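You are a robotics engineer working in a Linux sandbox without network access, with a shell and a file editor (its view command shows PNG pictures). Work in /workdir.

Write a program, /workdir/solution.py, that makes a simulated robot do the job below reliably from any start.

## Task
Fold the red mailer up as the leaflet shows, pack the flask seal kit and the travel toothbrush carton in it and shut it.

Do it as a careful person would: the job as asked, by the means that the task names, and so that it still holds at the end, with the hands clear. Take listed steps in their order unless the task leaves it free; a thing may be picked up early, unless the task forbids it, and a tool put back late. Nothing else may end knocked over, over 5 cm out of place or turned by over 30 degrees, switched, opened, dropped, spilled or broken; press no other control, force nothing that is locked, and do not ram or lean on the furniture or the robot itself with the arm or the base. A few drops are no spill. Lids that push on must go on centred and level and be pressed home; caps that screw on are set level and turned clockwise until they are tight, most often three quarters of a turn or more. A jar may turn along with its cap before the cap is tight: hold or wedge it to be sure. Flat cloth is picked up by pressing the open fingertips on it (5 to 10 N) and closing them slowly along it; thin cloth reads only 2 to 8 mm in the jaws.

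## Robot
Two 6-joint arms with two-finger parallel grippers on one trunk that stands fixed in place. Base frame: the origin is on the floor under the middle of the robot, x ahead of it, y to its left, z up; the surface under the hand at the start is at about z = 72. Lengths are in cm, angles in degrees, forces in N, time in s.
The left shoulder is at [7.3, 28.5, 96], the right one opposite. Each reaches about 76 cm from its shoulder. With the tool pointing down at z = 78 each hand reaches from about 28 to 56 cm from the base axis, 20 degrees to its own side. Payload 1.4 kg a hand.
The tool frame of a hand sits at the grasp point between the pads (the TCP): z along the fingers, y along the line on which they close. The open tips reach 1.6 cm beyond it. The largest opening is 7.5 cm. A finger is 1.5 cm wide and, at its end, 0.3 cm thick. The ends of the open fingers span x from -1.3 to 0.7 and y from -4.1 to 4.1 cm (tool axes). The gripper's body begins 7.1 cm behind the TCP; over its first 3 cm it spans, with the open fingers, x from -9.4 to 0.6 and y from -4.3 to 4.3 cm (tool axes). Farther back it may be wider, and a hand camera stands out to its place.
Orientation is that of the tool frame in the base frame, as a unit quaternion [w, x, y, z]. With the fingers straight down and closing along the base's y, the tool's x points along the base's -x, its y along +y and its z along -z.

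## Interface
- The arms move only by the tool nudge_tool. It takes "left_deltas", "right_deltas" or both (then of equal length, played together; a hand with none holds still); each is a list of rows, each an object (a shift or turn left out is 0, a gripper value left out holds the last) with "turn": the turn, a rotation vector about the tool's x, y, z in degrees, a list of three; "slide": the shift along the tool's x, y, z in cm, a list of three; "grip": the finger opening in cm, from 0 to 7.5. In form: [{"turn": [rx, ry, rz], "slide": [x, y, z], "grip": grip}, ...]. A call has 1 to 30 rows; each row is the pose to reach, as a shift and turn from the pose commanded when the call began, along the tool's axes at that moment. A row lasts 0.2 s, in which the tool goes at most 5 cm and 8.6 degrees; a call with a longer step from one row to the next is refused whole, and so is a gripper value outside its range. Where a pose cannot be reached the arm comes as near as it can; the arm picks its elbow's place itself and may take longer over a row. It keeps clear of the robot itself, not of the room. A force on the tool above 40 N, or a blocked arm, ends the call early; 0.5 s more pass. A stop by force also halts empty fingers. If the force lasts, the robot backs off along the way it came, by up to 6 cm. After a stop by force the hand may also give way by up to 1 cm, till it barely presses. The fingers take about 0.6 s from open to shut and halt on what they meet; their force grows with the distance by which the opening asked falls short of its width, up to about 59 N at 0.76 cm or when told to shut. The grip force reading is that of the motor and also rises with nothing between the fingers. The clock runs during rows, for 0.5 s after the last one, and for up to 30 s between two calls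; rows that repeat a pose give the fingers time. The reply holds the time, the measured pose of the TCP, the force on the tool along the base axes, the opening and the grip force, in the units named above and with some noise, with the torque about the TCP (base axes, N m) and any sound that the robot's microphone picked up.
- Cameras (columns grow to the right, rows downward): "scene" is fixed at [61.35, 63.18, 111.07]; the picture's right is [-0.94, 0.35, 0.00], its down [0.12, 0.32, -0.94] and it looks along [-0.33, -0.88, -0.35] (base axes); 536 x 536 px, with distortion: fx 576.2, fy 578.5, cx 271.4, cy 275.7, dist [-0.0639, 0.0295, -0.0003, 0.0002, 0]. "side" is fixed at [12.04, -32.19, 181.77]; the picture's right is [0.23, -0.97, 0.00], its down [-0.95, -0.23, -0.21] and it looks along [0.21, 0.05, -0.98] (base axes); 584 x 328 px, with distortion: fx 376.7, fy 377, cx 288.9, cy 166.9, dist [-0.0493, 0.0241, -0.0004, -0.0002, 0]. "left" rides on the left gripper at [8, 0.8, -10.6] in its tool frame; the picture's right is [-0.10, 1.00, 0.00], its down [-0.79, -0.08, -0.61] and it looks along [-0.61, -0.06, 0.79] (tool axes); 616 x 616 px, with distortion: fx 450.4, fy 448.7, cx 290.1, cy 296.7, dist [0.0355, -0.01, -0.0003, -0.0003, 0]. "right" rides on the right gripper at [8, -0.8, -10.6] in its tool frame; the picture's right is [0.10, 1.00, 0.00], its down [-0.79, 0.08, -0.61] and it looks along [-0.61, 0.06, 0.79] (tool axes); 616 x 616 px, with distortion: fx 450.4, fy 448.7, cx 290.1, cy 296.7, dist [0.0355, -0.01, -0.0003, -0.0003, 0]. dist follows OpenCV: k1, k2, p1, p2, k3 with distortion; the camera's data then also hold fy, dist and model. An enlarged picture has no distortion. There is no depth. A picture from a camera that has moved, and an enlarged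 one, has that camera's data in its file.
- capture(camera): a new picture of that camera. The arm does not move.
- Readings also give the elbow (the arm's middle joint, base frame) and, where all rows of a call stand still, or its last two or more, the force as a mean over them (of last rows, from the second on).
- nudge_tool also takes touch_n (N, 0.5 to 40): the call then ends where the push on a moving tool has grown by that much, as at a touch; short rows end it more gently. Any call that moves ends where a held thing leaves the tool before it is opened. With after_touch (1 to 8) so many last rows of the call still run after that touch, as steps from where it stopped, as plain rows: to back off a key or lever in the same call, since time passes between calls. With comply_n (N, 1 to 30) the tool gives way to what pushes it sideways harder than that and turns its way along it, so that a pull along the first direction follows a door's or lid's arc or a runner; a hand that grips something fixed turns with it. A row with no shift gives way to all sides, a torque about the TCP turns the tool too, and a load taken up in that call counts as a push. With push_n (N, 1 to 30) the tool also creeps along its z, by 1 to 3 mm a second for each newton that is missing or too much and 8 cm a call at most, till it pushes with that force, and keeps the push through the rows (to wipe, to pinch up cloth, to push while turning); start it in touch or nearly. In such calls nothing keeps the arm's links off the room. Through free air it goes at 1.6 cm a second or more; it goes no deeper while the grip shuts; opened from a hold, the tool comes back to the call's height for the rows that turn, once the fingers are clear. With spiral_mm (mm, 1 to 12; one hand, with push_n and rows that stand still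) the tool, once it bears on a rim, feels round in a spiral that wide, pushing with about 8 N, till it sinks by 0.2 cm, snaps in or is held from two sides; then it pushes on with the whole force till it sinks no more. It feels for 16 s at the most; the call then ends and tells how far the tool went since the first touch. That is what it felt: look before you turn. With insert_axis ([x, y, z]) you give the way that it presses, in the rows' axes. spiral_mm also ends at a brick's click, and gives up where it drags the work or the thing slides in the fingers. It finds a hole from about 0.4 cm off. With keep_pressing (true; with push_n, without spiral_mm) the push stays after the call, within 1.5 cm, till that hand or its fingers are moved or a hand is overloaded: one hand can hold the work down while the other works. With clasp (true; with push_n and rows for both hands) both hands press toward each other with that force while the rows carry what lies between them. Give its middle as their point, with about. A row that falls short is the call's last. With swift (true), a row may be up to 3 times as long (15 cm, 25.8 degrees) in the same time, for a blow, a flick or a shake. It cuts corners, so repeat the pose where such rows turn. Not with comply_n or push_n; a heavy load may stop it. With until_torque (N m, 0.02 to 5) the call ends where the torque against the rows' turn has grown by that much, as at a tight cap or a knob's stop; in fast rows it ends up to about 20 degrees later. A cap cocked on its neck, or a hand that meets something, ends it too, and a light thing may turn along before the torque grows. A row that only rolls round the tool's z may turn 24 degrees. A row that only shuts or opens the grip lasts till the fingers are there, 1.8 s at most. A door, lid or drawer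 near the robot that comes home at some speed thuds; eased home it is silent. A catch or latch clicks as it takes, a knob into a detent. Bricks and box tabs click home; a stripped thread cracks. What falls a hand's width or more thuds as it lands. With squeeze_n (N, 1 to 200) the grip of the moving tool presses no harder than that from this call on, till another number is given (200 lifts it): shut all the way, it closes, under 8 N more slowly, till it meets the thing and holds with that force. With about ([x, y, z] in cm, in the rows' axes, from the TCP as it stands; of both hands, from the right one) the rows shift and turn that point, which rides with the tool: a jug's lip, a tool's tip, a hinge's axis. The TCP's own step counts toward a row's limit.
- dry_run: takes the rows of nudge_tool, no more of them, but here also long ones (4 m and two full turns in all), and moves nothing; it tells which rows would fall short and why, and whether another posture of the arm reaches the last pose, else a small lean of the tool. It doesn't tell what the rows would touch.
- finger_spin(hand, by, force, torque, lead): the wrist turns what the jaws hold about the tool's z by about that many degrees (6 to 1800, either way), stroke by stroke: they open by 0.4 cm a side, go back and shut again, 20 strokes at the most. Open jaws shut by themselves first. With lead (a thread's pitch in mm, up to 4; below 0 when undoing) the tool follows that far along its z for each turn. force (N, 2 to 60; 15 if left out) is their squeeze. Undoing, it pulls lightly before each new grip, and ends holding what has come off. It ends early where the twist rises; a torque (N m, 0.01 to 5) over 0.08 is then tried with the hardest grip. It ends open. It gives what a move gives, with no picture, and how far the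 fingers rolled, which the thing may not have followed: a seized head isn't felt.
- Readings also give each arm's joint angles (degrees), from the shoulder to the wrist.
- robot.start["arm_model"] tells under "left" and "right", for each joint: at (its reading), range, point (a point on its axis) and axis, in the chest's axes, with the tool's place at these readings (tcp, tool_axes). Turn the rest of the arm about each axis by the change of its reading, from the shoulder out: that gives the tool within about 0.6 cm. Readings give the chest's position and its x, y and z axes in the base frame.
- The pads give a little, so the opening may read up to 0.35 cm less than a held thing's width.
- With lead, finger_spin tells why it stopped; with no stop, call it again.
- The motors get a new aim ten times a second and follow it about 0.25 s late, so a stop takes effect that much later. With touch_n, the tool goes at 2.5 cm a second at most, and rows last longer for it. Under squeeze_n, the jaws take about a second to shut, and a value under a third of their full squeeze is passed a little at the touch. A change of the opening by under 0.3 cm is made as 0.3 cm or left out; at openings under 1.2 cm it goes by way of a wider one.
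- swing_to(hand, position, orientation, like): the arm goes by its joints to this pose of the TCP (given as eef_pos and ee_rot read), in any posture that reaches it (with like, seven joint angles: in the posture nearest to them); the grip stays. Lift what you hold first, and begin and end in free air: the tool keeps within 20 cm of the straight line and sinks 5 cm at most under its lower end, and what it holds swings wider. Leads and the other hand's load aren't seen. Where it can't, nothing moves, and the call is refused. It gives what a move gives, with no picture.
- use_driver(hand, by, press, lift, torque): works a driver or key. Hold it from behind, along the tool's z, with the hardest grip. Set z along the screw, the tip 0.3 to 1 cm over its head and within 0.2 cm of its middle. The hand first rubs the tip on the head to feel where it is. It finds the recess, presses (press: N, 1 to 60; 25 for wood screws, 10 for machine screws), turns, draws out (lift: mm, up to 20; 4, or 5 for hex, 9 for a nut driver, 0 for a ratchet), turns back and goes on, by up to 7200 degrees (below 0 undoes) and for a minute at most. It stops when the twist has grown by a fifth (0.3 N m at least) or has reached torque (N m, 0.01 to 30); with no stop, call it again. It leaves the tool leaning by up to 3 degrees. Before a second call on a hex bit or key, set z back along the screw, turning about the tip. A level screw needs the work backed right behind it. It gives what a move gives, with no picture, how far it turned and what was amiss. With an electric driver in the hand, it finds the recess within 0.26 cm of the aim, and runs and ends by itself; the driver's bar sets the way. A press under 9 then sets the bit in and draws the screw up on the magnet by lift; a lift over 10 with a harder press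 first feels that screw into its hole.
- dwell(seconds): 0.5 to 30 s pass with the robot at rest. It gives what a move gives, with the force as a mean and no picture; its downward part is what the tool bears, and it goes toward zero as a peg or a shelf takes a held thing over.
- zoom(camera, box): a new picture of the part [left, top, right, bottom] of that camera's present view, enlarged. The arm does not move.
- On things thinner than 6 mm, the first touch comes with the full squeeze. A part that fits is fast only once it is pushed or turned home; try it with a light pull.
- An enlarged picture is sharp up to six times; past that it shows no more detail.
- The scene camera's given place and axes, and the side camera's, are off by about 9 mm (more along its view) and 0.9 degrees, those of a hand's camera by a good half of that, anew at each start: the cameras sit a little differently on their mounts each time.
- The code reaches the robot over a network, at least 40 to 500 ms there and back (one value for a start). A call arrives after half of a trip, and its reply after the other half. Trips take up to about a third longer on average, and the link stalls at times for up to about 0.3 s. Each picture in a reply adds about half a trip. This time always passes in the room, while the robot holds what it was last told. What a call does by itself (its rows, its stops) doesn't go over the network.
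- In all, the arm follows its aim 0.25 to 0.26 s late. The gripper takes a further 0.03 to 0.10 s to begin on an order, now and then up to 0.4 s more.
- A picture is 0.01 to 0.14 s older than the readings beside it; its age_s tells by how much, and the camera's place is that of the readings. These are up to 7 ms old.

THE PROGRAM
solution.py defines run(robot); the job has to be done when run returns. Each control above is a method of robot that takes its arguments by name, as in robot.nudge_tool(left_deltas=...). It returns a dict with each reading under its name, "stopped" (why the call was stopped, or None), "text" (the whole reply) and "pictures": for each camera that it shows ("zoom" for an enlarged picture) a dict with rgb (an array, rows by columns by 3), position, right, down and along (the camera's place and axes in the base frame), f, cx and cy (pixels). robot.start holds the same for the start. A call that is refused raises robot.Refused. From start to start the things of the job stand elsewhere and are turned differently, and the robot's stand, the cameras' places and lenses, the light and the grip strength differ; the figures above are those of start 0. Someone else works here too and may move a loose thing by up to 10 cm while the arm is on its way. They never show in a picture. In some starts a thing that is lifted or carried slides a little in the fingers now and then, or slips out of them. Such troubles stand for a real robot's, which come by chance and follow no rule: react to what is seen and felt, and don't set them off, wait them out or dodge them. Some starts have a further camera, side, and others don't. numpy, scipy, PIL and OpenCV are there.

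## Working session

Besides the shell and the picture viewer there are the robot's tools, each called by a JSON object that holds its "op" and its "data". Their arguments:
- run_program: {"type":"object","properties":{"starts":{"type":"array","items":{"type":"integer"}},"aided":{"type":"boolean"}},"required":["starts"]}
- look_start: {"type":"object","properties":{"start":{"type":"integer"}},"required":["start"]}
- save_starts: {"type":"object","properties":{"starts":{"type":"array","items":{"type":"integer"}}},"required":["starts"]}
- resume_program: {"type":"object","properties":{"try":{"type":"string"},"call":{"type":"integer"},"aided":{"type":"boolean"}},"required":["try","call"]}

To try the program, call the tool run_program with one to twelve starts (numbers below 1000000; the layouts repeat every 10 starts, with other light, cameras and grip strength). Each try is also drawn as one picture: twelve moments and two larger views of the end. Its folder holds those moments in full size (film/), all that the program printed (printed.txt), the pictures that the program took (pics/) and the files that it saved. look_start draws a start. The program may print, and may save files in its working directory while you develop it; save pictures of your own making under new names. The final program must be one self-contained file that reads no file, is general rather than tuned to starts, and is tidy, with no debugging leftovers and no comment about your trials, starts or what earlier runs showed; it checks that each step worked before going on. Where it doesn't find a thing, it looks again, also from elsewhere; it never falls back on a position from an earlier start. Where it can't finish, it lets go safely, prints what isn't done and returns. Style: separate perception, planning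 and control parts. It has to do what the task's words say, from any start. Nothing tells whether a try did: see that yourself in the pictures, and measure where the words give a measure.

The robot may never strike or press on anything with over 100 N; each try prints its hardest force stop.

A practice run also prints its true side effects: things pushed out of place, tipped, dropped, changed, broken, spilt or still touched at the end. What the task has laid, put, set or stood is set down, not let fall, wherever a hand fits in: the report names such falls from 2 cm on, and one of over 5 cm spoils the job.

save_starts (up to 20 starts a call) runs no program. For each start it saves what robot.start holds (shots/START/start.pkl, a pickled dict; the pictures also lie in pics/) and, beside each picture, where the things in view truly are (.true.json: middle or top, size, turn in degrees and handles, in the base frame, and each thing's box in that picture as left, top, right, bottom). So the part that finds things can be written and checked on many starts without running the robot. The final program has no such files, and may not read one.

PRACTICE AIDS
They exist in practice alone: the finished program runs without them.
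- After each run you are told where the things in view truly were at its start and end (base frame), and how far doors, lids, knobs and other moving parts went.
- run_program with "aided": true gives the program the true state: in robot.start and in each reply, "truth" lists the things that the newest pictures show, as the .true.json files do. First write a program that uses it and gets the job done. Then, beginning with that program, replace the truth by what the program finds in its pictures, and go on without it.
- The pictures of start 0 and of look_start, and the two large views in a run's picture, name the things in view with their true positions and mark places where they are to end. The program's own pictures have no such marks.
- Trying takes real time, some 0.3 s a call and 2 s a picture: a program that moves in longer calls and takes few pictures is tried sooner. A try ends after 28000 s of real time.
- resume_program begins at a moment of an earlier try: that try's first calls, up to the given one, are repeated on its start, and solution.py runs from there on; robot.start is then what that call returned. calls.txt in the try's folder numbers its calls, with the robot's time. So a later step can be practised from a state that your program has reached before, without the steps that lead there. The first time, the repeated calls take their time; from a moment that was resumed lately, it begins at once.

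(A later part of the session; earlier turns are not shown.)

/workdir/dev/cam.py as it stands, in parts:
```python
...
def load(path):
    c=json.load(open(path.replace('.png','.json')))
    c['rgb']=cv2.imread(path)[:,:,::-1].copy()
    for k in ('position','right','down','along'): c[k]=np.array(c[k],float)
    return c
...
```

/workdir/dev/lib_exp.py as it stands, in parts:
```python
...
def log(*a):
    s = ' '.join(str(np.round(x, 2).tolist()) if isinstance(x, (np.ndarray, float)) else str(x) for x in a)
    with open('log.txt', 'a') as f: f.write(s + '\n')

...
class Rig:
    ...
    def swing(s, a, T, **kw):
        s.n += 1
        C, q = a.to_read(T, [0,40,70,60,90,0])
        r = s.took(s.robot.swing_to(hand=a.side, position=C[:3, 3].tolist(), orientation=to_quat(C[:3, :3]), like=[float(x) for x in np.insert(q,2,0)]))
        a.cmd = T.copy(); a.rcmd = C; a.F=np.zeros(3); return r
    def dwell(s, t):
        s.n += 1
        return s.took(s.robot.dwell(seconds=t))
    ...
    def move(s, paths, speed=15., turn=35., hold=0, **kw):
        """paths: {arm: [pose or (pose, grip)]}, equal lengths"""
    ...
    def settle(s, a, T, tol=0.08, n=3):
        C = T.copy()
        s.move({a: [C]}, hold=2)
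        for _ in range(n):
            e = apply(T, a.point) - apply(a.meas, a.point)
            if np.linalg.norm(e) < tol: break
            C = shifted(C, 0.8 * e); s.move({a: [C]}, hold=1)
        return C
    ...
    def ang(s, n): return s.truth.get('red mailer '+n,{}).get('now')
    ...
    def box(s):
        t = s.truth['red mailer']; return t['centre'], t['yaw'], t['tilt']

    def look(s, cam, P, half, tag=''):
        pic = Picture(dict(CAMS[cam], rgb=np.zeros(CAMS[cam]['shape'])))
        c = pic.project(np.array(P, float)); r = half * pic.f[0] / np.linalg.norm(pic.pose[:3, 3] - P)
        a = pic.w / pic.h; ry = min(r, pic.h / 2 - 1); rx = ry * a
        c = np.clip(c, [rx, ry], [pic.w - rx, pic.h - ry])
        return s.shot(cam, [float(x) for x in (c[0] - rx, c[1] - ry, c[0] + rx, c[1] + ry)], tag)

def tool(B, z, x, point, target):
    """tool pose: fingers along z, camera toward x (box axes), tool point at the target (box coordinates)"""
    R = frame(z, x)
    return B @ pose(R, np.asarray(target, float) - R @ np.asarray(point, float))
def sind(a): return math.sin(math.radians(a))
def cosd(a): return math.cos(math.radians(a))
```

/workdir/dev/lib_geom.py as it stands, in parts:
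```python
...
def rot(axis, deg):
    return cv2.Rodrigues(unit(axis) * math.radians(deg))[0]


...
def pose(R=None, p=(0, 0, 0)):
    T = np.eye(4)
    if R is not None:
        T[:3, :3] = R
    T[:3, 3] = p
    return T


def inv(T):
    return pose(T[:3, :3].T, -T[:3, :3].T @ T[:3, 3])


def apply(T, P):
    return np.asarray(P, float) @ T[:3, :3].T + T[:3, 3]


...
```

```bash
cd /workdir; cat dev/lib_exp.py dev/e2.py dev/mk.sh dev/mock.py dev/v.py dev/tools.py; cut -c1-300 dev/s4.py
```

```text
import json, pickle
DOWN = np.diag([-1., 1, -1])
KP=np.array([80,80,80,13,12,13.])
ID=[]
def log(*a):
    s = ' '.join(str(np.round(x, 2).tolist()) if isinstance(x, (np.ndarray, float)) else str(x) for x in a)
    with open('log.txt', 'a') as f: f.write(s + '\n')

class Arm:
    def __init__(s, side, start):
        s.side = side
        s.kin = Kinematics(MODEL[side], np.array([0,0,96.]))
        s.cal = np.array(CAL[side])
        s.read(start)
        s.cmd = s.meas.copy()
        s.grip = s.width; s.F=np.zeros(3); s.point=np.array([0,0,1.6])
    def torque(s, q):
        T,pts,ax=s.kin.chain(q)
        ms=[(1.5,(pts[1]+pts[2])/2,1),(1.0,(pts[2]+pts[3])/2,2),(0.4,pts[4],3),(1.0,apply(T,[-4.3,0,-10]),5)]
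        return np.array([sum(m*np.cross(p-pts[i],[0,0,-.0981])@ax[i] for m,p,l in ms if l>=i) for i in range(6)])
    def base(s):
        x=s.cal; R=from_rotvec(x[18:21]); return pose(R,x[21:24]+s.kin.point[0]-R@s.kin.point[0])
    def to_true(s, T, q):
        dq=s.cal[:6]+s.cal[12:18]*s.torque(q)
        return s.base()@s.kin.chain(q+dq)[0]@inv(s.kin.chain(q)[0])@T
    def to_read(s, T, q, F=None):
        qt,e=s.kin.solve(inv(s.base())@T,q)
        q=qt-s.cal[:6]-s.cal[12:18]*s.torque(qt)
        if F is not None:
            _,pts,ax=s.kin.chain(qt)
            q=q+np.degrees((np.cross(ax,apply(T,s.point)-pts)@F)/100/KP)
        s.qc=q
        if e>0.1 or s.kin.margin(q)<0: raise RuntimeError('UNREACHABLE %s %.2f %s'%(s.side,e,np.round(q)))
        return s.kin.chain(q)[0]@inv(s.kin.chain(qt)[0])@inv(s.base())@T,q
    def read(s, r):
        if s.side + '_eef_pos' not in r: return
        s.raw = pose(from_quat(r[s.side + '_ee_rot']), r[s.side + '_eef_pos'])
        s.q = np.array(r[s.side + '_joint angles'])[[0, 1, 3, 4, 5, 6]]
        s.meas = s.to_true(s.raw, s.q)
        if not hasattr(s,'rcmd'): s.rcmd = s.raw.copy()
        s.force = np.array(r.get(s.side + '_mean force', r[s.side + '_wrist_force']))
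        s.moment=np.array(r[s.side+'_moment']); s.f1=np.array(r[s.side + '_wrist_force'])
        s.width = r[s.side + '_grip_width']; s.gf = r[s.side + '_finger_force']

class Rig:
    def __init__(s, robot):
        s.robot = robot
        s.L = Arm('left', robot.start); s.R = Arm('right', robot.start)
        s.shots = []; s.n = 0; s.truth = {}
        s.took(robot.start)
    def took(s, r):
        s.L.read(r); s.R.read(r); s.last = r
        for t in r.get('truth') or []: s.truth[t['name']] = t
        for l in r['text'].split('\n'):
            if not l.startswith(('t:','left_','right_','chest','taken')) and 'joints allow' not in l and 'times; it has' not in l: log('>>', l)
        for a in (s.L,s.R):
            if hasattr(a,'qc') and a.side+'_moment' in r: ID.append((a.side,a.qc,a.q,a.raw,a.f1,a.moment))
        pickle.dump(ID,open('id.pkl','wb'))
        if r.get('stopped'): log('stopped', r['stopped'])
        return r
    def swing(s, a, T, **kw):
        s.n += 1
        C, q = a.to_read(T, [0,40,70,60,90,0])
        r = s.took(s.robot.swing_to(hand=a.side, position=C[:3, 3].tolist(), orientation=to_quat(C[:3, :3]), like=[float(x) for x in np.insert(q,2,0)]))
        a.cmd = T.copy(); a.rcmd = C; a.F=np.zeros(3); return r
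    def dwell(s, t):
        s.n += 1
        return s.took(s.robot.dwell(seconds=t))
    def shot(s, cam, box=None, tag=''):
        s.n += 1
        r = s.took(s.robot.capture(camera=cam) if box is None else s.robot.zoom(camera=cam, box=box))
        p = list(r['pictures'].values())[0]
        s.shots.append(dict(n=s.n, cam=cam, tag=tag, pic={k: v for k, v in p.items() if k != 'rgb'}, L=(s.L.meas, s.L.q, s.L.width, s.L.cmd), R=(s.R.meas, s.R.q, s.R.width, s.R.cmd), truth=r.get('truth')))
        pickle.dump(s.shots, open('shots.pkl', 'wb'))
        return p
    def move(s, paths, speed=15., turn=35., hold=0, **kw):
        """paths: {arm: [pose or (pose, grip)]}, equal lengths"""
        paths = {a: [(w + (None, None))[:3] if isinstance(w, tuple) else (w, None, None) for w in ws] for a, ws in paths.items()}
        pf = {a: a.F for a in paths}
        rows = {a: [] for a in paths}; prev = {a: a.cmd for a in paths}
        for i in range(len(next(iter(paths.values())))):
            n = 1
            for a in paths:
                d, g = gap(prev[a], paths[a][i][0])
                if paths[a][i][2] is not None: n = max(n, math.ceil(np.linalg.norm(paths[a][i][2] - pf[a]) / 2.0))
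                n = max(n, math.ceil(d / (speed * .2) - 1e-6), math.ceil(g / (turn * .2) - 1e-6))
            for a in paths:
                T, g, F = paths[a][i]
                F = pf[a] if F is None else np.asarray(F, float)
                rows[a] += [(blend(prev[a], T, (k + 1) / n), g, pf[a] + (F - pf[a]) * (k + 1) / n) for k in range(n)]
                prev[a] = T; pf[a] = F
        for a in paths: rows[a] += [rows[a][-1]] * hold
        N = len(next(iter(rows.values())))
        for i in range(0, N, 30):
            args = {}; last = {}
            for a in paths:
                out = []; q = a.q
                for T, g, F in rows[a][i:i + 30]:
                    last[a], q = a.to_read(T, q, F)
                    D = inv(a.rcmd) @ last[a]
                    row = dict(slide=D[:3, 3].tolist(), turn=rotvec(D[:3, :3]).tolist())
                    if g is not None: row['grip'] = float(g); a.grip = g
                    out.append(row)
                args[a.side + '_deltas'] = out
            s.n += 1
            r = s.took(s.robot.nudge_tool(**args, **kw))
            if 'out of reach' in r['text']: raise RuntimeError('short')
            if r['stopped']:
                for a in paths:
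                    seq = [a.cmd] + [T for T, g, F in rows[a][i:i + 30]]
                    c = [blend(A, B, f) for A, B in zip(seq, seq[1:]) for f in np.linspace(0, 1, 21)]
                    a.cmd = min(c, key=lambda T: np.linalg.norm(T[:3, 3] - a.meas[:3, 3]))
                    a.rcmd = a.to_read(a.cmd, a.q)[0]
                return r
            for a in paths: a.cmd = rows[a][i:i + 30][-1][0]; a.rcmd = last[a]; a.F = rows[a][i:i + 30][-1][2]
        return r
    def settle(s, a, T, tol=0.08, n=3):
        C = T.copy()
        s.move({a: [C]}, hold=2)
        for _ in range(n):
            e = apply(T, a.point) - apply(a.meas, a.point)
            if np.linalg.norm(e) < tol: break
            C = shifted(C, 0.8 * e); s.move({a: [C]}, hold=1)
        return C
    def angles(s):
        return ' '.join('%s=%.0f' % (''.join(w[0] for w in n.split()[2:]), t['now']) for n, t in sorted(s.truth.items()) if 'now' in t)
    def ang(s, n): return s.truth.get('red mailer '+n,{}).get('now')
    def B(s):
        s.look('side', s.truth['red mailer']['centre'], 28)
        c,y,t=s.box(); ax=[(t['axis'],n) for n,t in s.truth.items() if n.endswith('outer wall')]
        return pose(rot([0,0,1],y),[c[0],c[1],72])
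    def box(s):
        t = s.truth['red mailer']; return t['centre'], t['yaw'], t['tilt']

    def look(s, cam, P, half, tag=''):
        pic = Picture(dict(CAMS[cam], rgb=np.zeros(CAMS[cam]['shape'])))
        c = pic.project(np.array(P, float)); r = half * pic.f[0] / np.linalg.norm(pic.pose[:3, 3] - P)
        a = pic.w / pic.h; ry = min(r, pic.h / 2 - 1); rx = ry * a
        c = np.clip(c, [rx, ry], [pic.w - rx, pic.h - ry])
        return s.shot(cam, [float(x) for x in (c[0] - rx, c[1] - ry, c[0] + rx, c[1] + ry)], tag)

def tool(B, z, x, point, target):
    """tool pose: fingers along z, camera toward x (box axes), tool point at the target (box coordinates)"""
    R = frame(z, x)
    return B @ pose(R, np.asarray(target, float) - R @ np.asarray(point, float))
def sind(a): return math.sin(math.radians(a))
def cosd(a): return math.cos(math.radians(a))
def run(robot):
    g=Rig(robot); L,R=g.L,g.R
    B=pose(rot([0,0,1],-102.4),[45.6,6.1,72])
    bf=lambda *f: B[:3,:3]@np.array(f,float)
    B=pose(rot([0,0,1],-99),[37.7,8.2,72])
    hold=lambda w: tool(B,[-.8,.1,-1],[1,0,0],[0,0,1.6],[5,-1,w])
    g.swing(R,hold(8)); g.move({R:[(hold(2),2),hold(.55),(hold(.5),2,bf(0,0,-8))]},hold=3)
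    tip=L.point=np.array([0,3.75,1.6])
    def lift(v,w,th): return tool(B,[0,sind(th),-cosd(th)],[1,0,0],tip,[-5,v,w])
    C=apply(B,[-5,-9,1])
    st=lambda *a: (g.look('scene',C,5),log(*a,apply(inv(B)@L.meas,tip),L.force@B[:3,:3],g.ang('front wall'),g.box()))
    g.swing(L,lift(-12.5,5,20)); g.move({L:[lift(-12.5,-2,20),lift(-10.7,-2,22)]},hold=2); st('under')
    for v,w,th in ((-10,-2,24),(-9.3,-1.5,26),(-9,-1,28),(-8.8,-.5,30),(-8.6,0,32),(-8.4,.6,35),(-8.2,1.2,38),(-8,2,40),(-7.5,3,40),(-7,4,40),(-6,4.6,40)):
        g.move({L:[lift(v,w,th)]},hold=2,speed=8); st('at',v,w)
#!/bin/bash
cd /workdir/dev; cat "$@" > ../solution.py; python3 -m py_compile ../solution.py
# kinematic dry run of an experiment script: python3 mock.py start
import sys,os,pickle,json,glob,numpy as np
ns={}; exec(open('/workdir/solution.py').read(),ns); globals().update(ns)
class Mock:
    class Refused(Exception): pass
    def __init__(s,n):
        s.start=pickle.load(open(f'/workdir/shots/{n}/start.pkl','rb')); T={}
        for f in glob.glob(f'/workdir/shots/{n}/pics/*.true.json'):
            for t in json.load(open(f))['things']: T[t['name']]=t
        if len(sys.argv)>2:
            x,y,a=map(float,sys.argv[2:5]); s.later=dict(T['red mailer'],centre=[x,y,72.1],yaw=a)
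        s.start['truth']=list(T.values()); s.r=dict(s.start); s.K={k:Kinematics(v,np.array([0,0,96.])) for k,v in s.start['arm_model'].items()}
        s.T={k:pose(from_quat(s.r[k+'_ee_rot']),s.r[k+'_eef_pos']) for k in s.K}; s.calls=0
    def put(s,k,T,q=None):
        q,e=s.K[k].solve(T,np.array(s.r[k+'_joint angles'] if q is None else q)[[0,1,3,4,5,6]])
        if e>.2: print('mock: short',k,e,q)
        s.T[k]=T; s.r[k+'_eef_pos']=T[:3,3].tolist(); s.r[k+'_ee_rot']=to_quat(T[:3,:3]); s.r[k+'_joint angles']=np.insert(q,2,0).tolist()
    def out(s):
        s.calls+=1
        if hasattr(s,'later'): s.r['truth']=[s.later]
        return dict(s.r,text='',stopped=None)
    def swing_to(s,hand,position,orientation,like=None): s.put(hand,pose(from_quat(orientation),position),like); return s.out()
    def nudge_tool(s,left_deltas=None,right_deltas=None,**kw):
        for k,rows in (('left',left_deltas),('right',right_deltas)):
            T0=s.T[k]; prev=T0
            for r in rows or []:
                T=T0@pose(from_rotvec(r['turn']),r['slide']); d,a=gap(prev,T); prev=T
                if d>5 or a>8.6: print('mock: row too long',d,a)
                s.put(k,T)
                if 'grip' in r: s.r[k+'_grip_width']=r['grip']
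        return s.out()
    def dwell(s,seconds): return s.out()
    def capture(s,camera): return dict(s.out(),pictures={camera:s.start['pictures'][camera]})
    def zoom(s,camera,box): return dict(s.out(),pictures={'zoom':s.start['pictures'][camera]})
os.makedirs('/tmp/mock',exist_ok=True); os.chdir('/tmp/mock'); open('log.txt','w')
m=Mock(int(sys.argv[1])); run(m); print('ok',m.calls,'calls')
exec(open('/workdir/dev/tools.py').read())
# v.py run cols size idx...
n=int(sys.argv[1]); cols=int(sys.argv[2]); sz=int(sys.argv[3])
fs=[f for f in sorted(glob.glob(rundir(n)+'/pics/*.png')) if not os.path.basename(f).startswith('000')]
idx=eval('np.r_[%s]'%sys.argv[4]) if len(sys.argv)>4 else range(len(fs))
idx=[i for i in idx if i<len(fs)]
ims=[np.clip(255*(cv2.imread(fs[i])[:,:,::-1]/255.)**0.75,0,255).astype(np.uint8) for i in idx]
h=int(sz*max(i.shape[0]/i.shape[1] for i in ims))
montage(ims,cols,size=(sz,min(h,sz)),labels=['%d:%s'%(i,os.path.basename(fs[i])[:-4]) for i in idx]); print(len(fs),'pictures')
import sys,os,glob,json,pickle
_d='/workdir/dev/'
exec(open(_d+'lib_geom.py').read()); exec(open(_d+'lib_box.py').read())
np.set_printoptions(suppress=True,linewidth=200,precision=2)
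def loadpic(path):
    c=json.load(open(path.replace('.png','.json'))); c['rgb']=cv2.imread(path)[:,:,::-1].copy(); return Picture(c)
def rundir(n): return glob.glob('/workdir/runs/%03d_*'%n)[0]
def shots(n):
    d=rundir(n); S=pickle.load(open(glob.glob(d+'/**/shots.pkl',recursive=True)[0],'rb'))
    fs=[f for f in sorted(glob.glob(d+'/pics/*.png')) if not os.path.basename(f).startswith('000')]
    fs=fs[-len(S):]
    for s,f in zip(S,fs): s['file']=f
    return S
def draw(pic,B,angles,im=None,col=(0,255,0)):
    im=pic.rgb.copy() if im is None else im
    F=panel_frames(angles)
    for n,(p,_,_,o) in PANELS.items():
        o=np.array(o); P=[]
        for a,b in zip(o,np.roll(o,-1,0)): P+=[a+(b-a)*t for t in np.linspace(0,1,6)]
        P=np.c_[P,np.full(len(P),CARD)]
        px=pic.project(apply(B@F[n],P))
        cv2.polylines(im,[np.clip(px*16,-1e6,1e6).astype(np.int32)],True,col,1,cv2.LINE_AA,4)
    return im
def montage(ims,n,path='/tmp/a.png',size=None,labels=None):
    h=max(i.shape[0] for i in ims); w=max(i.shape[1] for i in ims)
    if size: w,h=size
    out=[]
    for k,i in enumerate(ims):
        s=min(w/i.shape[1],h/i.shape[0]); i=cv2.resize(i,None,fx=s,fy=s,interpolation=cv2.INTER_AREA if s<1 else cv2.INTER_CUBIC)
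        o=np.zeros((h,w,3),np.uint8); o[:i.shape[0],:i.shape[1]]=i[:h,:w]
        cv2.putText(o,str(labels[k] if labels else k),(4,18),0,.6,(255,255,0),2); out.append(o)
    while len(out)%n: out.append(out[0]*0)
    cv2.imwrite(path,np.vstack([np.hstack(out[i:i+n]) for i in range(0,len(out),n)])[:,:,::-1])

MODEL={'left': {'at': [-43.82, 24.37, 0.0, 83.59, 72.27, 91.29, -43.52], 'range': [[-148.0, 173.0], [-88.0, 118.0], [0.0, 0.0], [2.0, 175.0], [-88.0, 88.0], [2.0, 178.0], [-118.0, 118.0]], 'point': [[6.0, 30.0, -4.09], [7.44, 31.38, 0.0], [7.44, 31.38, 0.0], [15.3, 38.93, 24.05], [33.45, 56.34, 22.2
CAMS={'scene': {'position': [46.81, 101.78, 118.1], 'right': [-0.9989, -0.0465, 0.0], 'down': [-0.0173, 0.3714, -0.9283], 'along': [0.0432, -0.9273, -0.3718], 'f': 673.2, 'cx': 271.4, 'cy': 275.7, 'fy': 675.8, 'dist': [-0.0639, 0.0295, -0.0003, 0.0002, 0.0], 'model': 'radial', 'age_s': 0.085, 'shape
CAL=globals().get('CAL',{}); CAL['left']=[-0.1551, -0.8044, 0.3417, -5.2051, -1.06, 0.8021, 0.2447, -0.0113, 1.0292, -0.0626, 0.438, 0.2151, 0.0, 0.0796, -0.0026, 0.1518, 0.2299, 0.0324, 0.3741, -0.8182, 0.0062, -2.0973, 0.1623, -0.0817, 0.0, 0.0, 0.0, 0.0, 0.0, 0.0]
CAL=globals().get('CAL',{}); CAL['right']=[-0.5022, 0.3746, -0.3884, 2.4277, -0.8009, -2.2503, -0.2048, 0.1464, 0.5237, -0.2951, 0.0689, 0.0159, -0.0, 0.0167, 0.0605, 0.3833, 0.4038, -0.025, -0.3632, -0.6931, -0.0201, 0.7917, 0.1237, -0.1155, 0.0, 0.0, 0.0, 0.0, 0.0, 0.0]
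```

```bash
cd /workdir; ls start0 start0/pics shots/4 shots/4/pics runs/015_start4 runs/015_start4/*/ ; cat runs/015_start4/log.txt; python3 - <<'E'
import json,glob
T={}
for f in glob.glob('shots/4/pics/*.true.json'):
    for t in json.load(open(f))['things']: T[t['name']]=t
for k,v in T.items(): print(v)
E
```

```text
runs/015_start4:
calls.txt
film
film.png
id.pkl
log.txt
pics
printed.txt
shots.pkl
solution.py

runs/015_start4/film/:
00_12s.png
01_12s.png
02_18s.png
03_18s.png
04_18s.png
05_24s.png
06_24s.png
07_30s.png
08_30s.png
09_30s.png
10_34s.png
11_34s.png

runs/015_start4/pics/:
015_zoom.json
015_zoom.png
021_zoom.json
021_zoom.png
023_zoom.json
023_zoom.png
025_zoom.json
025_zoom.png
028_zoom.json
028_zoom.png
030_zoom.json
030_zoom.png
032_zoom.json
032_zoom.png
034_zoom.json
034_zoom.png
036_zoom.json
036_zoom.png
039_zoom.json
039_zoom.png
041_zoom.json
041_zoom.png
043_zoom.json
043_zoom.png
045_zoom.json
045_zoom.png

shots/4:
pics
start.pkl

shots/4/pics:
000_left.json
000_left.png
000_left.true.json
000_right.json
000_right.png
000_right.true.json
000_scene.json
000_scene.png
000_scene.true.json
000_side.json
000_side.png
000_side.true.json

start0:
pics

start0/pics:
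000_left.json
000_left.png
000_right.json
000_right.png
000_scene.json
000_scene.png
000_side.json
000_side.png
under [-4.66, -10.91, -1.87] [0.54, -1.66, 1.67] 0.0 ([37.5, 8.2, 72.1], -99.0, 0)
at -10 -2 [-4.72, -10.63, -1.95] [0.94, -0.27, 2.23] -0.0 ([37.5, 8.2, 72.1], -99.0, 0)
at -9.3 -1.5 [-4.92, -10.47, -1.95] [1.76, -0.66, -3.08] 0.4 ([37.6, 8.2, 72.1], -99.0, 0)
at -9 -1 [-5.04, -10.28, -1.57] [1.13, 0.17, -4.42] 3.2 ([37.7, 8.1, 72.1], -100.0, 0)
at -8.8 -0.5 [-5.18, -10.25, -1.19] [0.38, 1.54, -3.65] 4.4 ([37.8, 8.1, 72.1], -100.0, 0)
at -8.6 0 [-5.37, -10.16, -0.77] [-0.19, 1.43, -3.7] 5.6 ([37.9, 8.1, 72.1], -101.0, 0)
at -8.4 0.6 [-5.48, -10.1, -0.35] [-0.08, 1.04, -4.23] 6.3 ([38.0, 8.1, 72.1], -102.0, 0)
at -8.2 1.2 [-5.57, -10.16, -0.0] [-0.1, 0.53, -3.77] 7.2 ([38.0, 8.0, 72.1], -102.0, 0)
at -8 2 [-5.69, -10.12, 0.61] [-0.33, 1.21, -5.36] 9.3 ([38.1, 8.0, 72.2], -103.0, 0)
at -7.5 3 [-5.43, -8.97, 2.01] [0.22, -1.67, -5.87] 0.0 ([38.3, 8.0, 72.1], -104.0, 0)
at -7 4 [-4.95, -7.0, 4.04] [0.93, -0.21, -2.24] 0.0 ([38.3, 8.0, 72.1], -104.0, 0)
at -6 4.6 [-5.14, -6.1, 4.54] [1.57, -0.63, -3.59] 0.0 ([38.3, 8.0, 72.1], -104.0, 0)
{'name': 'red mailer', 'centre': [45.6, 6.1, 72.1], 'size': [19.6, 10.3, 0.3], 'yaw': -102.0, 'tilt': 0, 'foot_top_z': [72.0, 72.3]}
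{'name': 'flask seal kit', 'centre': [56.2, 40.2, 72.9], 'size': [7.5, 5.2, 1.8], 'yaw': -168.0, 'tilt': 0, 'foot_top_z': [72.0, 73.8]}
{'name': 'red mailer inside', 'top': [46.0, 6.0, 72.3], 'size': [15.2, 7.6], 'yaw': -102.0}
{'name': 'travel toothbrush carton', 'centre': [52.6, -21.5, 72.9], 'size': [12.5, 3.2, 1.8], 'yaw': -156.0, 'tilt': 0, 'foot_top_z': [72.0, 73.8]}
{'name': 'red mailer right inner wall', 'centre': [41.3, -13.3, 72.1], 'handles': [[40.8, -15.6, 72.1]], 'moves': 'turns', 'axis': [-0.98, 0.22, 0.0], 'pivot': [42.0, -10.3, 72.1], 'now': -0.0, 'shut_open': [90.0, 0.0]}
{'name': 'red mailer right wall top', 'centre': [42.0, -10.0, 72.1], 'moves': 'turns', 'axis': [-0.98, 0.22, 0.0], 'pivot': [42.1, -9.6, 72.1], 'now': -0.0, 'shut_open': [90.0, 0.0]}
{'name': 'red mailer left inner wall', 'centre': [49.9, 25.5, 72.1], 'handles': [[50.4, 27.8, 72.1]], 'moves': 'turns', 'axis': [0.98, -0.22, 0.0], 'pivot': [49.2, 22.5, 72.1], 'now': -0.0, 'shut_open': [90.0, 0.0], 'box': [-40, 315, -10, 380]}
```

View /workdir/start0/pics/000_scene.png

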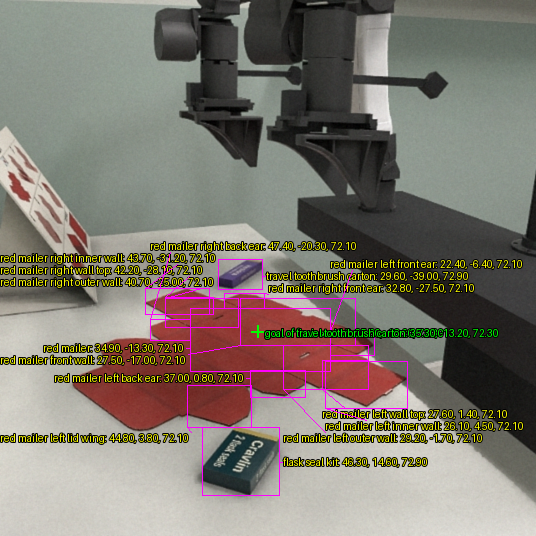

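View /workdir/start0/pics/000_side.png

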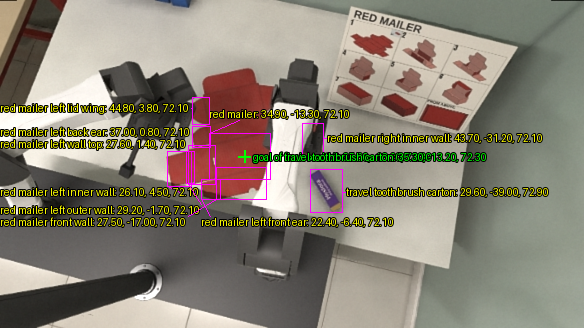

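```bash
cd /workdir; cat > dev/e3.py <<'E'
def run(robot):
    g=Rig(robot); L,R=g.L,g.R
    B=pose(rot([0,0,1],-102.4),[45.6,6.1,72])
    bf=lambda *f: B[:3,:3]@np.array(f,float)
    hold=lambda w: tool(B,[.35,0,-1],[1,0,0],[0,0,1.6],[0,0,w])
    g.swing(L,hold(8)); g.move({L:[(hold(2),5),hold(.55),(hold(.4),5,bf(0,0,-14))]},hold=3)
    tip=R.point=np.array([-.2,-3.75,1.6])
    def lift(u,w,th): return tool(B,[-sind(th),0,-cosd(th)],[0,1,0],tip,[u,2.5,w])
    T=lift(24,5,12); log('tipside',apply(inv(B)@T,[0,0,1.6]))
    if apply(inv(B)@T,[0,0,1.6])[0]>24: tip=R.point=np.array([-.2,3.75,1.6])
    C=apply(B,[19,0,3])
    def st(*a):
        g.look('scene',C,9); log(*a,apply(inv(B)@R.meas,tip),R.force@B[:3,:3],[g.ang('right '+n) for n in ('outer wall','wall top','inner wall')],g.box())
    g.swing(R,lift(24,5,12)); g.settle(R,lift(23.4,.6,12)); st('above')
    g.move({R:[(lift(23.3,0,12),None,bf(0,0,-2))]},hold=2); st('down')
    g.move({R:[(lift(22.97,0,12),None,bf(-6,0,-2))]},hold=2); st('pushed')
    for a in (3,6,10,20,30,45,60):
        g.move({R:[(lift(9.84+13.13*cosd(a),.13+13.13*sind(a),12),None,bf(-max(6-a/5,2)*cosd(a),0,-max(6-a/5,2)*sind(a)+.5))]},hold=1); st('at',a)
E
dev/mk.sh lib_geom.py lib_box.py s4.py lib_exp.py e3.py; python3 dev/mock.py 4; cat /tmp/mock/log.txt | head -3
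```

```text
>> 
>> 
tipside [27.67, 2.7, 4.22]Traceback (most recent call last):
  File "/workdir/dev/mock.py", line 36, in <module>
    m=Mock(int(sys.argv[1])); run(m); print('ok',m.calls,'calls')
                              ~~~^^^
  File "<string>", line 385, in run
  File "<string>", line 287, in swing
  File "<string>", line 257, in to_read
RuntimeError: UNREACHABLE right 9.49 [  23.   27.  117.   26.   80. -116.]
```

```bash
cd /workdir; sed -i 's/\[-sind(th),0,-cosd(th)\],\[0,1,0\]/[-sind(th),0,-cosd(th)],[0,-1,0]/' dev/e3.py; dev/mk.sh lib_geom.py lib_box.py s4.py lib_exp.py e3.py; python3 dev/mock.py 4; cat /tmp/mock/log.txt | grep tipside
```

```text
ok 23 calls
tipside [20.33, 2.3, 5.78]
```

{"op": "run_program", "data": {"starts": [4], "aided": true}}

```text
start 4: the program ran to its end; ended at 19 s after 24 calls; force stops 0; side effects: spares mailer is still touched; picture: runs/016_start4/film.png
truly, at the start (base frame, cm): red mailer middle [45.6, 6.1, 72.1], turned -102.0 degrees; flask seal kit middle [56.2, 40.2, 72.9], turned -168.0 degrees; red mailer inside top [46.0, 6.0, 72.3], turned -102.0 degrees; travel toothbrush carton middle [52.6, -21.5, 72.9], turned -156.0 degrees; red mailer right inner wall middle [41.3, -13.3, 72.1], turned to -0.0 degrees (shut 90.0, open 0.0); red mailer right wall top middle [42.0, -10.0, 72.1], turned to -0.0 degrees (shut 90.0, open 0.0); red mailer left inner wall middle [49.9, 25.5, 72.1], turned to -0.0 degrees (shut 90.0, open 0.0)
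truly, at the end (base frame, cm): red mailer middle [45.6, 6.1, 72.1], turned -102.0 degrees; flask seal kit middle [56.2, 40.2, 72.9], turned -168.0 degrees; red mailer inside top [46.0, 6.0, 72.3], turned -102.0 degrees; travel toothbrush carton middle [52.6, -21.5, 72.9], turned -156.0 degrees; red mailer front wall middle [37.5, 7.9, 72.2], turned to 0.0 degrees (shut 90.0, open 0.0); red mailer back wall middle [53.7, 4.3, 72.2], turned to 0.0 degrees (shut 90.0, open 0.0); red mailer left outer wall middle [48.4, 18.8, 72.2], turned to 0.0 degrees (shut 90.0, open 0.0); red mailer right outer wall middle [42.8, -6.6, 72.2], turned to 0.1 degrees (shut 90.0, open 0.0); red mailer left front ear middle [40.2, 19.4, 72.2], turned to 0.0 degrees (shut 90.0, open 0.0); red mailer left back ear middle [56.1, 15.8, 72.2], turned to 0.0 degrees (shut 90.0, open 0.0); red mailer right wall top middle [42.0, -10.0, 72.2], turned to 0.0 degrees (shut 90.0, open 0.0); red mailer right front ear middle [35.1, -3.6, 72.2], turned to 0.0 degrees (shut 90.0, open 0.0); red mailer right back ear middle [51.0, -7.1, 72.2], turned to 0.0 degrees (shut 90.0, open 0.0); red mailer right inner wall middle [41.3, -13.3, 72.2], turned to 0.3 degrees (shut 90.0, open 0.0); red mailer left wall top middle [49.1, 22.2, 72.2], turned to -0.0 degrees (shut 90.0, open 0.0); red mailer lid middle [61.7, 2.6, 72.2], turned to -0.0 degrees (shut 90.0, open 0.0)
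truly, parts that move: red mailer right inner wall turns from 90 (shut) to 0 (open) degrees: -0 at the start, -0 to 3 on the way, 0.3 at the end; red mailer right wall top turns from 90 (shut) to 0 (open) degrees: -0 at the start, -0 to 3.3 on the way, 0 at the end; red mailer left inner wall turns from 90 (shut) to 0 (open) degrees: -0 at the start, -0 to -0 on the way, -0 at the end; red mailer front wall turns from 90 (shut) to 0 (open) degrees: 0 at the start, 0 to 0 on the way, 0 at the end; red mailer back wall turns from 90 (shut) to 0 (open) degrees: -0 at the start, -0 to -0 on the way, 0 at the end; red mailer left outer wall turns from 90 (shut) to 0 (open) degrees: -0 at the start, -0 to -0 on the way, 0 at the end; red mailer right outer wall turns from 90 (shut) to 0 (open) degrees: -0 at the start, -0 to 5.1 on the way, 0.1 at the end; red mailer left front ear turns from 90 (shut) to 0 (open) degrees: -0 at the start, -0 to -0 on the way, 0 at the end
```

```bash
cd /workdir; cat runs/016_start4/log.txt; python3 dev/v.py 16 4 400
```

```text
tipside [20.33, 2.3, 5.78]
above [23.37, 2.49, 0.58] [0.2, 0.04, 0.4] [0.0, -0.0, -0.0] ([45.6, 6.1, 72.1], -102.0, 0)
down [23.44, 2.25, 0.09] [1.49, -1.68, 3.67] [0.0, -0.0, -0.0] ([45.6, 6.1, 72.1], -102.0, 0)
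pushed [22.71, 2.29, 0.18] [6.07, -1.74, 1.76] [0.0, -0.0, -0.0] ([45.6, 6.1, 72.1], -102.0, 0)
at 3 [22.71, 2.35, 0.57] [3.2, 1.73, -1.1] [1.5, 0.0, -0.0] ([45.6, 6.1, 72.1], -102.0, 0)
at 6 [22.68, 2.33, 1.29] [2.95, 0.55, -1.1] [2.8, 1.9, 1.7] ([45.6, 6.1, 72.1], -102.0, 0)
at 10 [22.63, 2.34, 2.1] [2.69, -0.13, -0.7] [5.1, 3.3, 3.0] ([45.6, 6.1, 72.1], -102.0, 0)
at 20 [21.49, 2.5, 4.4] [1.23, -1.88, -0.2] [0.1, 0.0, 0.3] ([45.6, 6.1, 72.1], -102.0, 0)
at 30 [20.55, 2.62, 6.34] [1.39, -0.72, -1.2] [0.1, 0.0, 0.3] ([45.6, 6.1, 72.1], -102.0, 0)
at 45 [18.46, 2.41, 9.05] [-0.4, -0.5, -0.4] [0.1, 0.0, 0.3] ([45.6, 6.1, 72.1], -102.0, 0)
at 60 [15.83, 2.49, 11.44] [2.37, -2.86, -0.8] [0.1, 0.0, 0.3] ([45.6, 6.1, 72.1], -102.0, 0)
10 pictures
```

View /tmp/a.png

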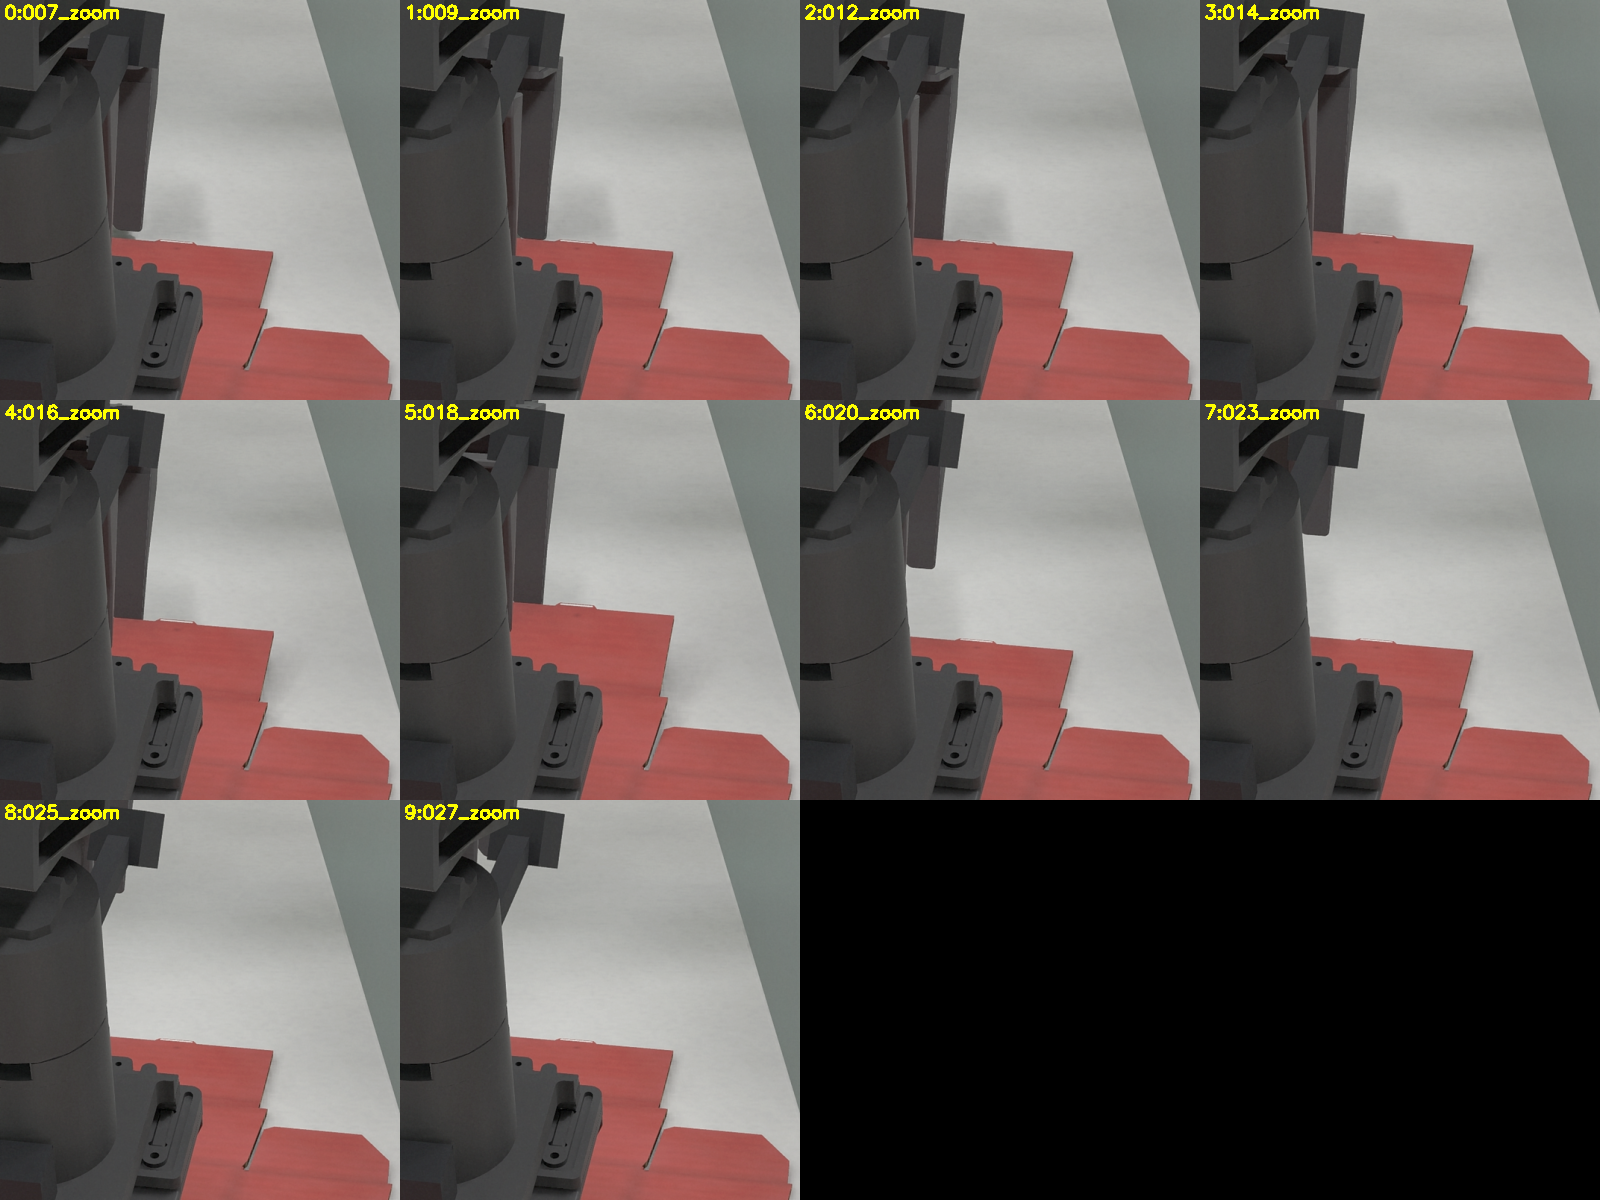

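```bash
cd /workdir; cat > dev/e3.py <<'E'
def run(robot):
    g=Rig(robot); L,R=g.L,g.R
    B=pose(rot([0,0,1],-102.4),[45.6,6.1,72])
    bf=lambda *f: B[:3,:3]@np.array(f,float)
    hold=lambda w: tool(B,[.7,0,-1],[1,0,0],[0,0,1.6],[1,0,w])
    g.swing(L,hold(8)); g.move({L:[(hold(2),5),hold(.55),(hold(.4),5,bf(0,0,-14))]},hold=3)
    tip=R.point=np.array([-.2,-3.75,1.6])
    def lift(u,w,th): return tool(B,[-sind(th),0,-cosd(th)],[0,-1,0],tip,[u,2.5,w])
    C=apply(B,[17,0,4])
    def st(*a):
        g.look('scene',C,11); g.look('side',C,15); log(*a,apply(inv(B)@R.meas,tip),R.force@B[:3,:3],[g.ang('right '+n) for n in ('outer wall','wall top','inner wall')],g.box())
    g.swing(R,lift(24,5,12)); g.settle(R,lift(23.4,.6,12))
    g.move({R:[(lift(23.3,0,12),None,bf(0,0,-2))]},hold=2)
    g.move({R:[(lift(22.97,0,12),None,bf(-6,0,-2))]},hold=2); st('pushed')
    for u,w,th in ((22.7,1.3,12),(22,2.8,15),(20.8,4.5,20),(19,6.3,25),(17,7.7,30),(15,8.6,35)):
        g.move({R:[(lift(u,w,th),None,bf(-4,0,0))]},hold=1); st('at',u,w)
    g.move({R:[(lift(17,14,35),None,bf(0,0,0))]},hold=1); st('free')
    g.dwell(10); st('later')
E
dev/mk.sh lib_geom.py lib_box.py s4.py lib_exp.py e3.py; python3 dev/mock.py 4
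```

```text
ok 32 calls
```

{"op": "run_program", "data": {"starts": [4], "aided": true}}

```text
start 4: the program ran to its end; ended at 32 s after 35 calls; force stops 0; side effects: spares mailer is still touched; picture: runs/017_start4/film.png
truly, at the start (base frame, cm): red mailer middle [45.6, 6.1, 72.1], turned -102.0 degrees; flask seal kit middle [56.2, 40.2, 72.9], turned -168.0 degrees; red mailer inside top [46.0, 6.0, 72.3], turned -102.0 degrees; travel toothbrush carton middle [52.6, -21.5, 72.9], turned -156.0 degrees; red mailer right inner wall middle [41.3, -13.3, 72.1], turned to -0.0 degrees (shut 90.0, open 0.0); red mailer right wall top middle [42.0, -10.0, 72.1], turned to -0.0 degrees (shut 90.0, open 0.0); red mailer left inner wall middle [49.9, 25.5, 72.1], turned to -0.0 degrees (shut 90.0, open 0.0)
truly, at the end (base frame, cm): red mailer middle [45.6, 6.1, 72.1], turned -102.0 degrees; flask seal kit middle [56.2, 40.2, 72.9], turned -168.0 degrees; red mailer inside top [46.0, 6.0, 72.3], turned -102.0 degrees; travel toothbrush carton middle [52.6, -21.5, 72.9], turned -156.0 degrees; red mailer front wall middle [37.5, 7.9, 72.1], turned to 0.0 degrees (shut 90.0, open 0.0); red mailer back wall middle [53.7, 4.3, 72.1], turned to 0.0 degrees (shut 90.0, open 0.0); red mailer right outer wall middle [42.8, -6.6, 72.1], turned to -0.0 degrees (shut 90.0, open 0.0); red mailer left outer wall middle [48.4, 18.8, 72.1], turned to 0.0 degrees (shut 90.0, open 0.0); red mailer right front ear middle [35.1, -3.6, 72.1], turned to 0.0 degrees (shut 90.0, open 0.0); red mailer left front ear middle [40.2, 19.3, 72.2], turned to 0.0 degrees (shut 90.0, open 0.0); red mailer right back ear middle [51.0, -7.1, 72.1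], turned to 0.0 degrees (shut 90.0, open 0.0); red mailer left back ear middle [56.1, 15.8, 72.2], turned to 0.0 degrees (shut 90.0, open 0.0); red mailer right wall top middle [42.1, -10.0, 72.2], turned to 7.9 degrees (shut 90.0, open 0.0); red mailer left wall top middle [49.1, 22.2, 72.1], turned to -0.0 degrees (shut 90.0, open 0.0); red mailer lid middle [61.7, 2.6, 72.1], turned to -0.0 degrees (shut 90.0, open 0.0); red mailer right inner wall middle [41.3, -13.2, 73.0], turned to 6.2 degrees (shut 90.0, open 0.0)
truly, parts that move: red mailer right inner wall turns from 90 (shut) to 0 (open) degrees: -0 at the start, -0 to 15.2 on the way, 6.2 at the end; red mailer right wall top turns from 90 (shut) to 0 (open) degrees: -0 at the start, -0 to 15.8 on the way, 7.9 at the end; red mailer left inner wall turns from 90 (shut) to 0 (open) degrees: -0 at the start, -0 to -0 on the way, -0 at the end; red mailer front wall turns from 90 (shut) to 0 (open) degrees: 0 at the start, 0 to 0 on the way, 0 at the end; red mailer back wall turns from 90 (shut) to 0 (open) degrees: -0 at the start, -0 to -0 on the way, 0 at the end; red mailer right outer wall turns from 90 (shut) to 0 (open) degrees: -0 at the start, -0 to 4.6 on the way, -0 at the end; red mailer left outer wall turns from 90 (shut) to 0 (open) degrees: -0 at the start, -0 to -0 on the way, 0 at the end; red mailer right front ear turns from 90 (shut) to 0 (open) degrees: -0 at the start, -0 to -0 on the way, 0 at the end
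```

```bash
cd /workdir; cat runs/017_start4/log.txt; python3 dev/v.py 17 3 400 0:18:2
```

```text
pushed [22.7, 2.34, 0.2] [5.59, -1.42, 2.15] [0.0, -0.0, -0.0] ([45.6, 6.1, 72.1], -102.0, 0)
at 22.7 1.3 [22.72, 2.37, 0.96] [1.42, 2.87, -1.3] [2.2, 1.0, 0.8] ([45.6, 6.1, 72.1], -102.0, 0)
at 22 2.8 [22.47, 2.33, 2.58] [4.43, -1.07, 1.0] [4.6, 6.2, 5.8] ([45.6, 6.1, 72.1], -102.0, 0)
at 20.8 4.5 [21.61, 2.35, 4.28] [3.36, 5.65, -2.5] [3.4, 15.8, 15.2] ([45.6, 6.1, 72.1], -102.0, 0)
at 19 6.3 [17.79, 2.43, 6.63] [0.88, 1.12, 0.2] [-0.0, 7.9, 6.2] ([45.6, 6.1, 72.1], -102.0, 0)
at 17 7.7 [15.48, 2.36, 8.16] [0.61, -0.89, -1.1] [-0.0, 7.9, 6.2] ([45.6, 6.1, 72.1], -102.0, 0)
at 15 8.6 [13.35, 2.47, 9.15] [-0.19, 1.8, 0.0] [-0.0, 7.9, 6.2] ([45.6, 6.1, 72.1], -102.0, 0)
free [16.89, 2.32, 13.69] [0.31, -0.03, -1.7] [-0.0, 7.9, 6.2] ([45.6, 6.1, 72.1], -102.0, 0)
later [16.88, 2.34, 13.72] [-0.31, 0.0, -0.8] [-0.0, 7.9, 6.2] ([45.6, 6.1, 72.1], -102.0, 0)
18 pictures
```

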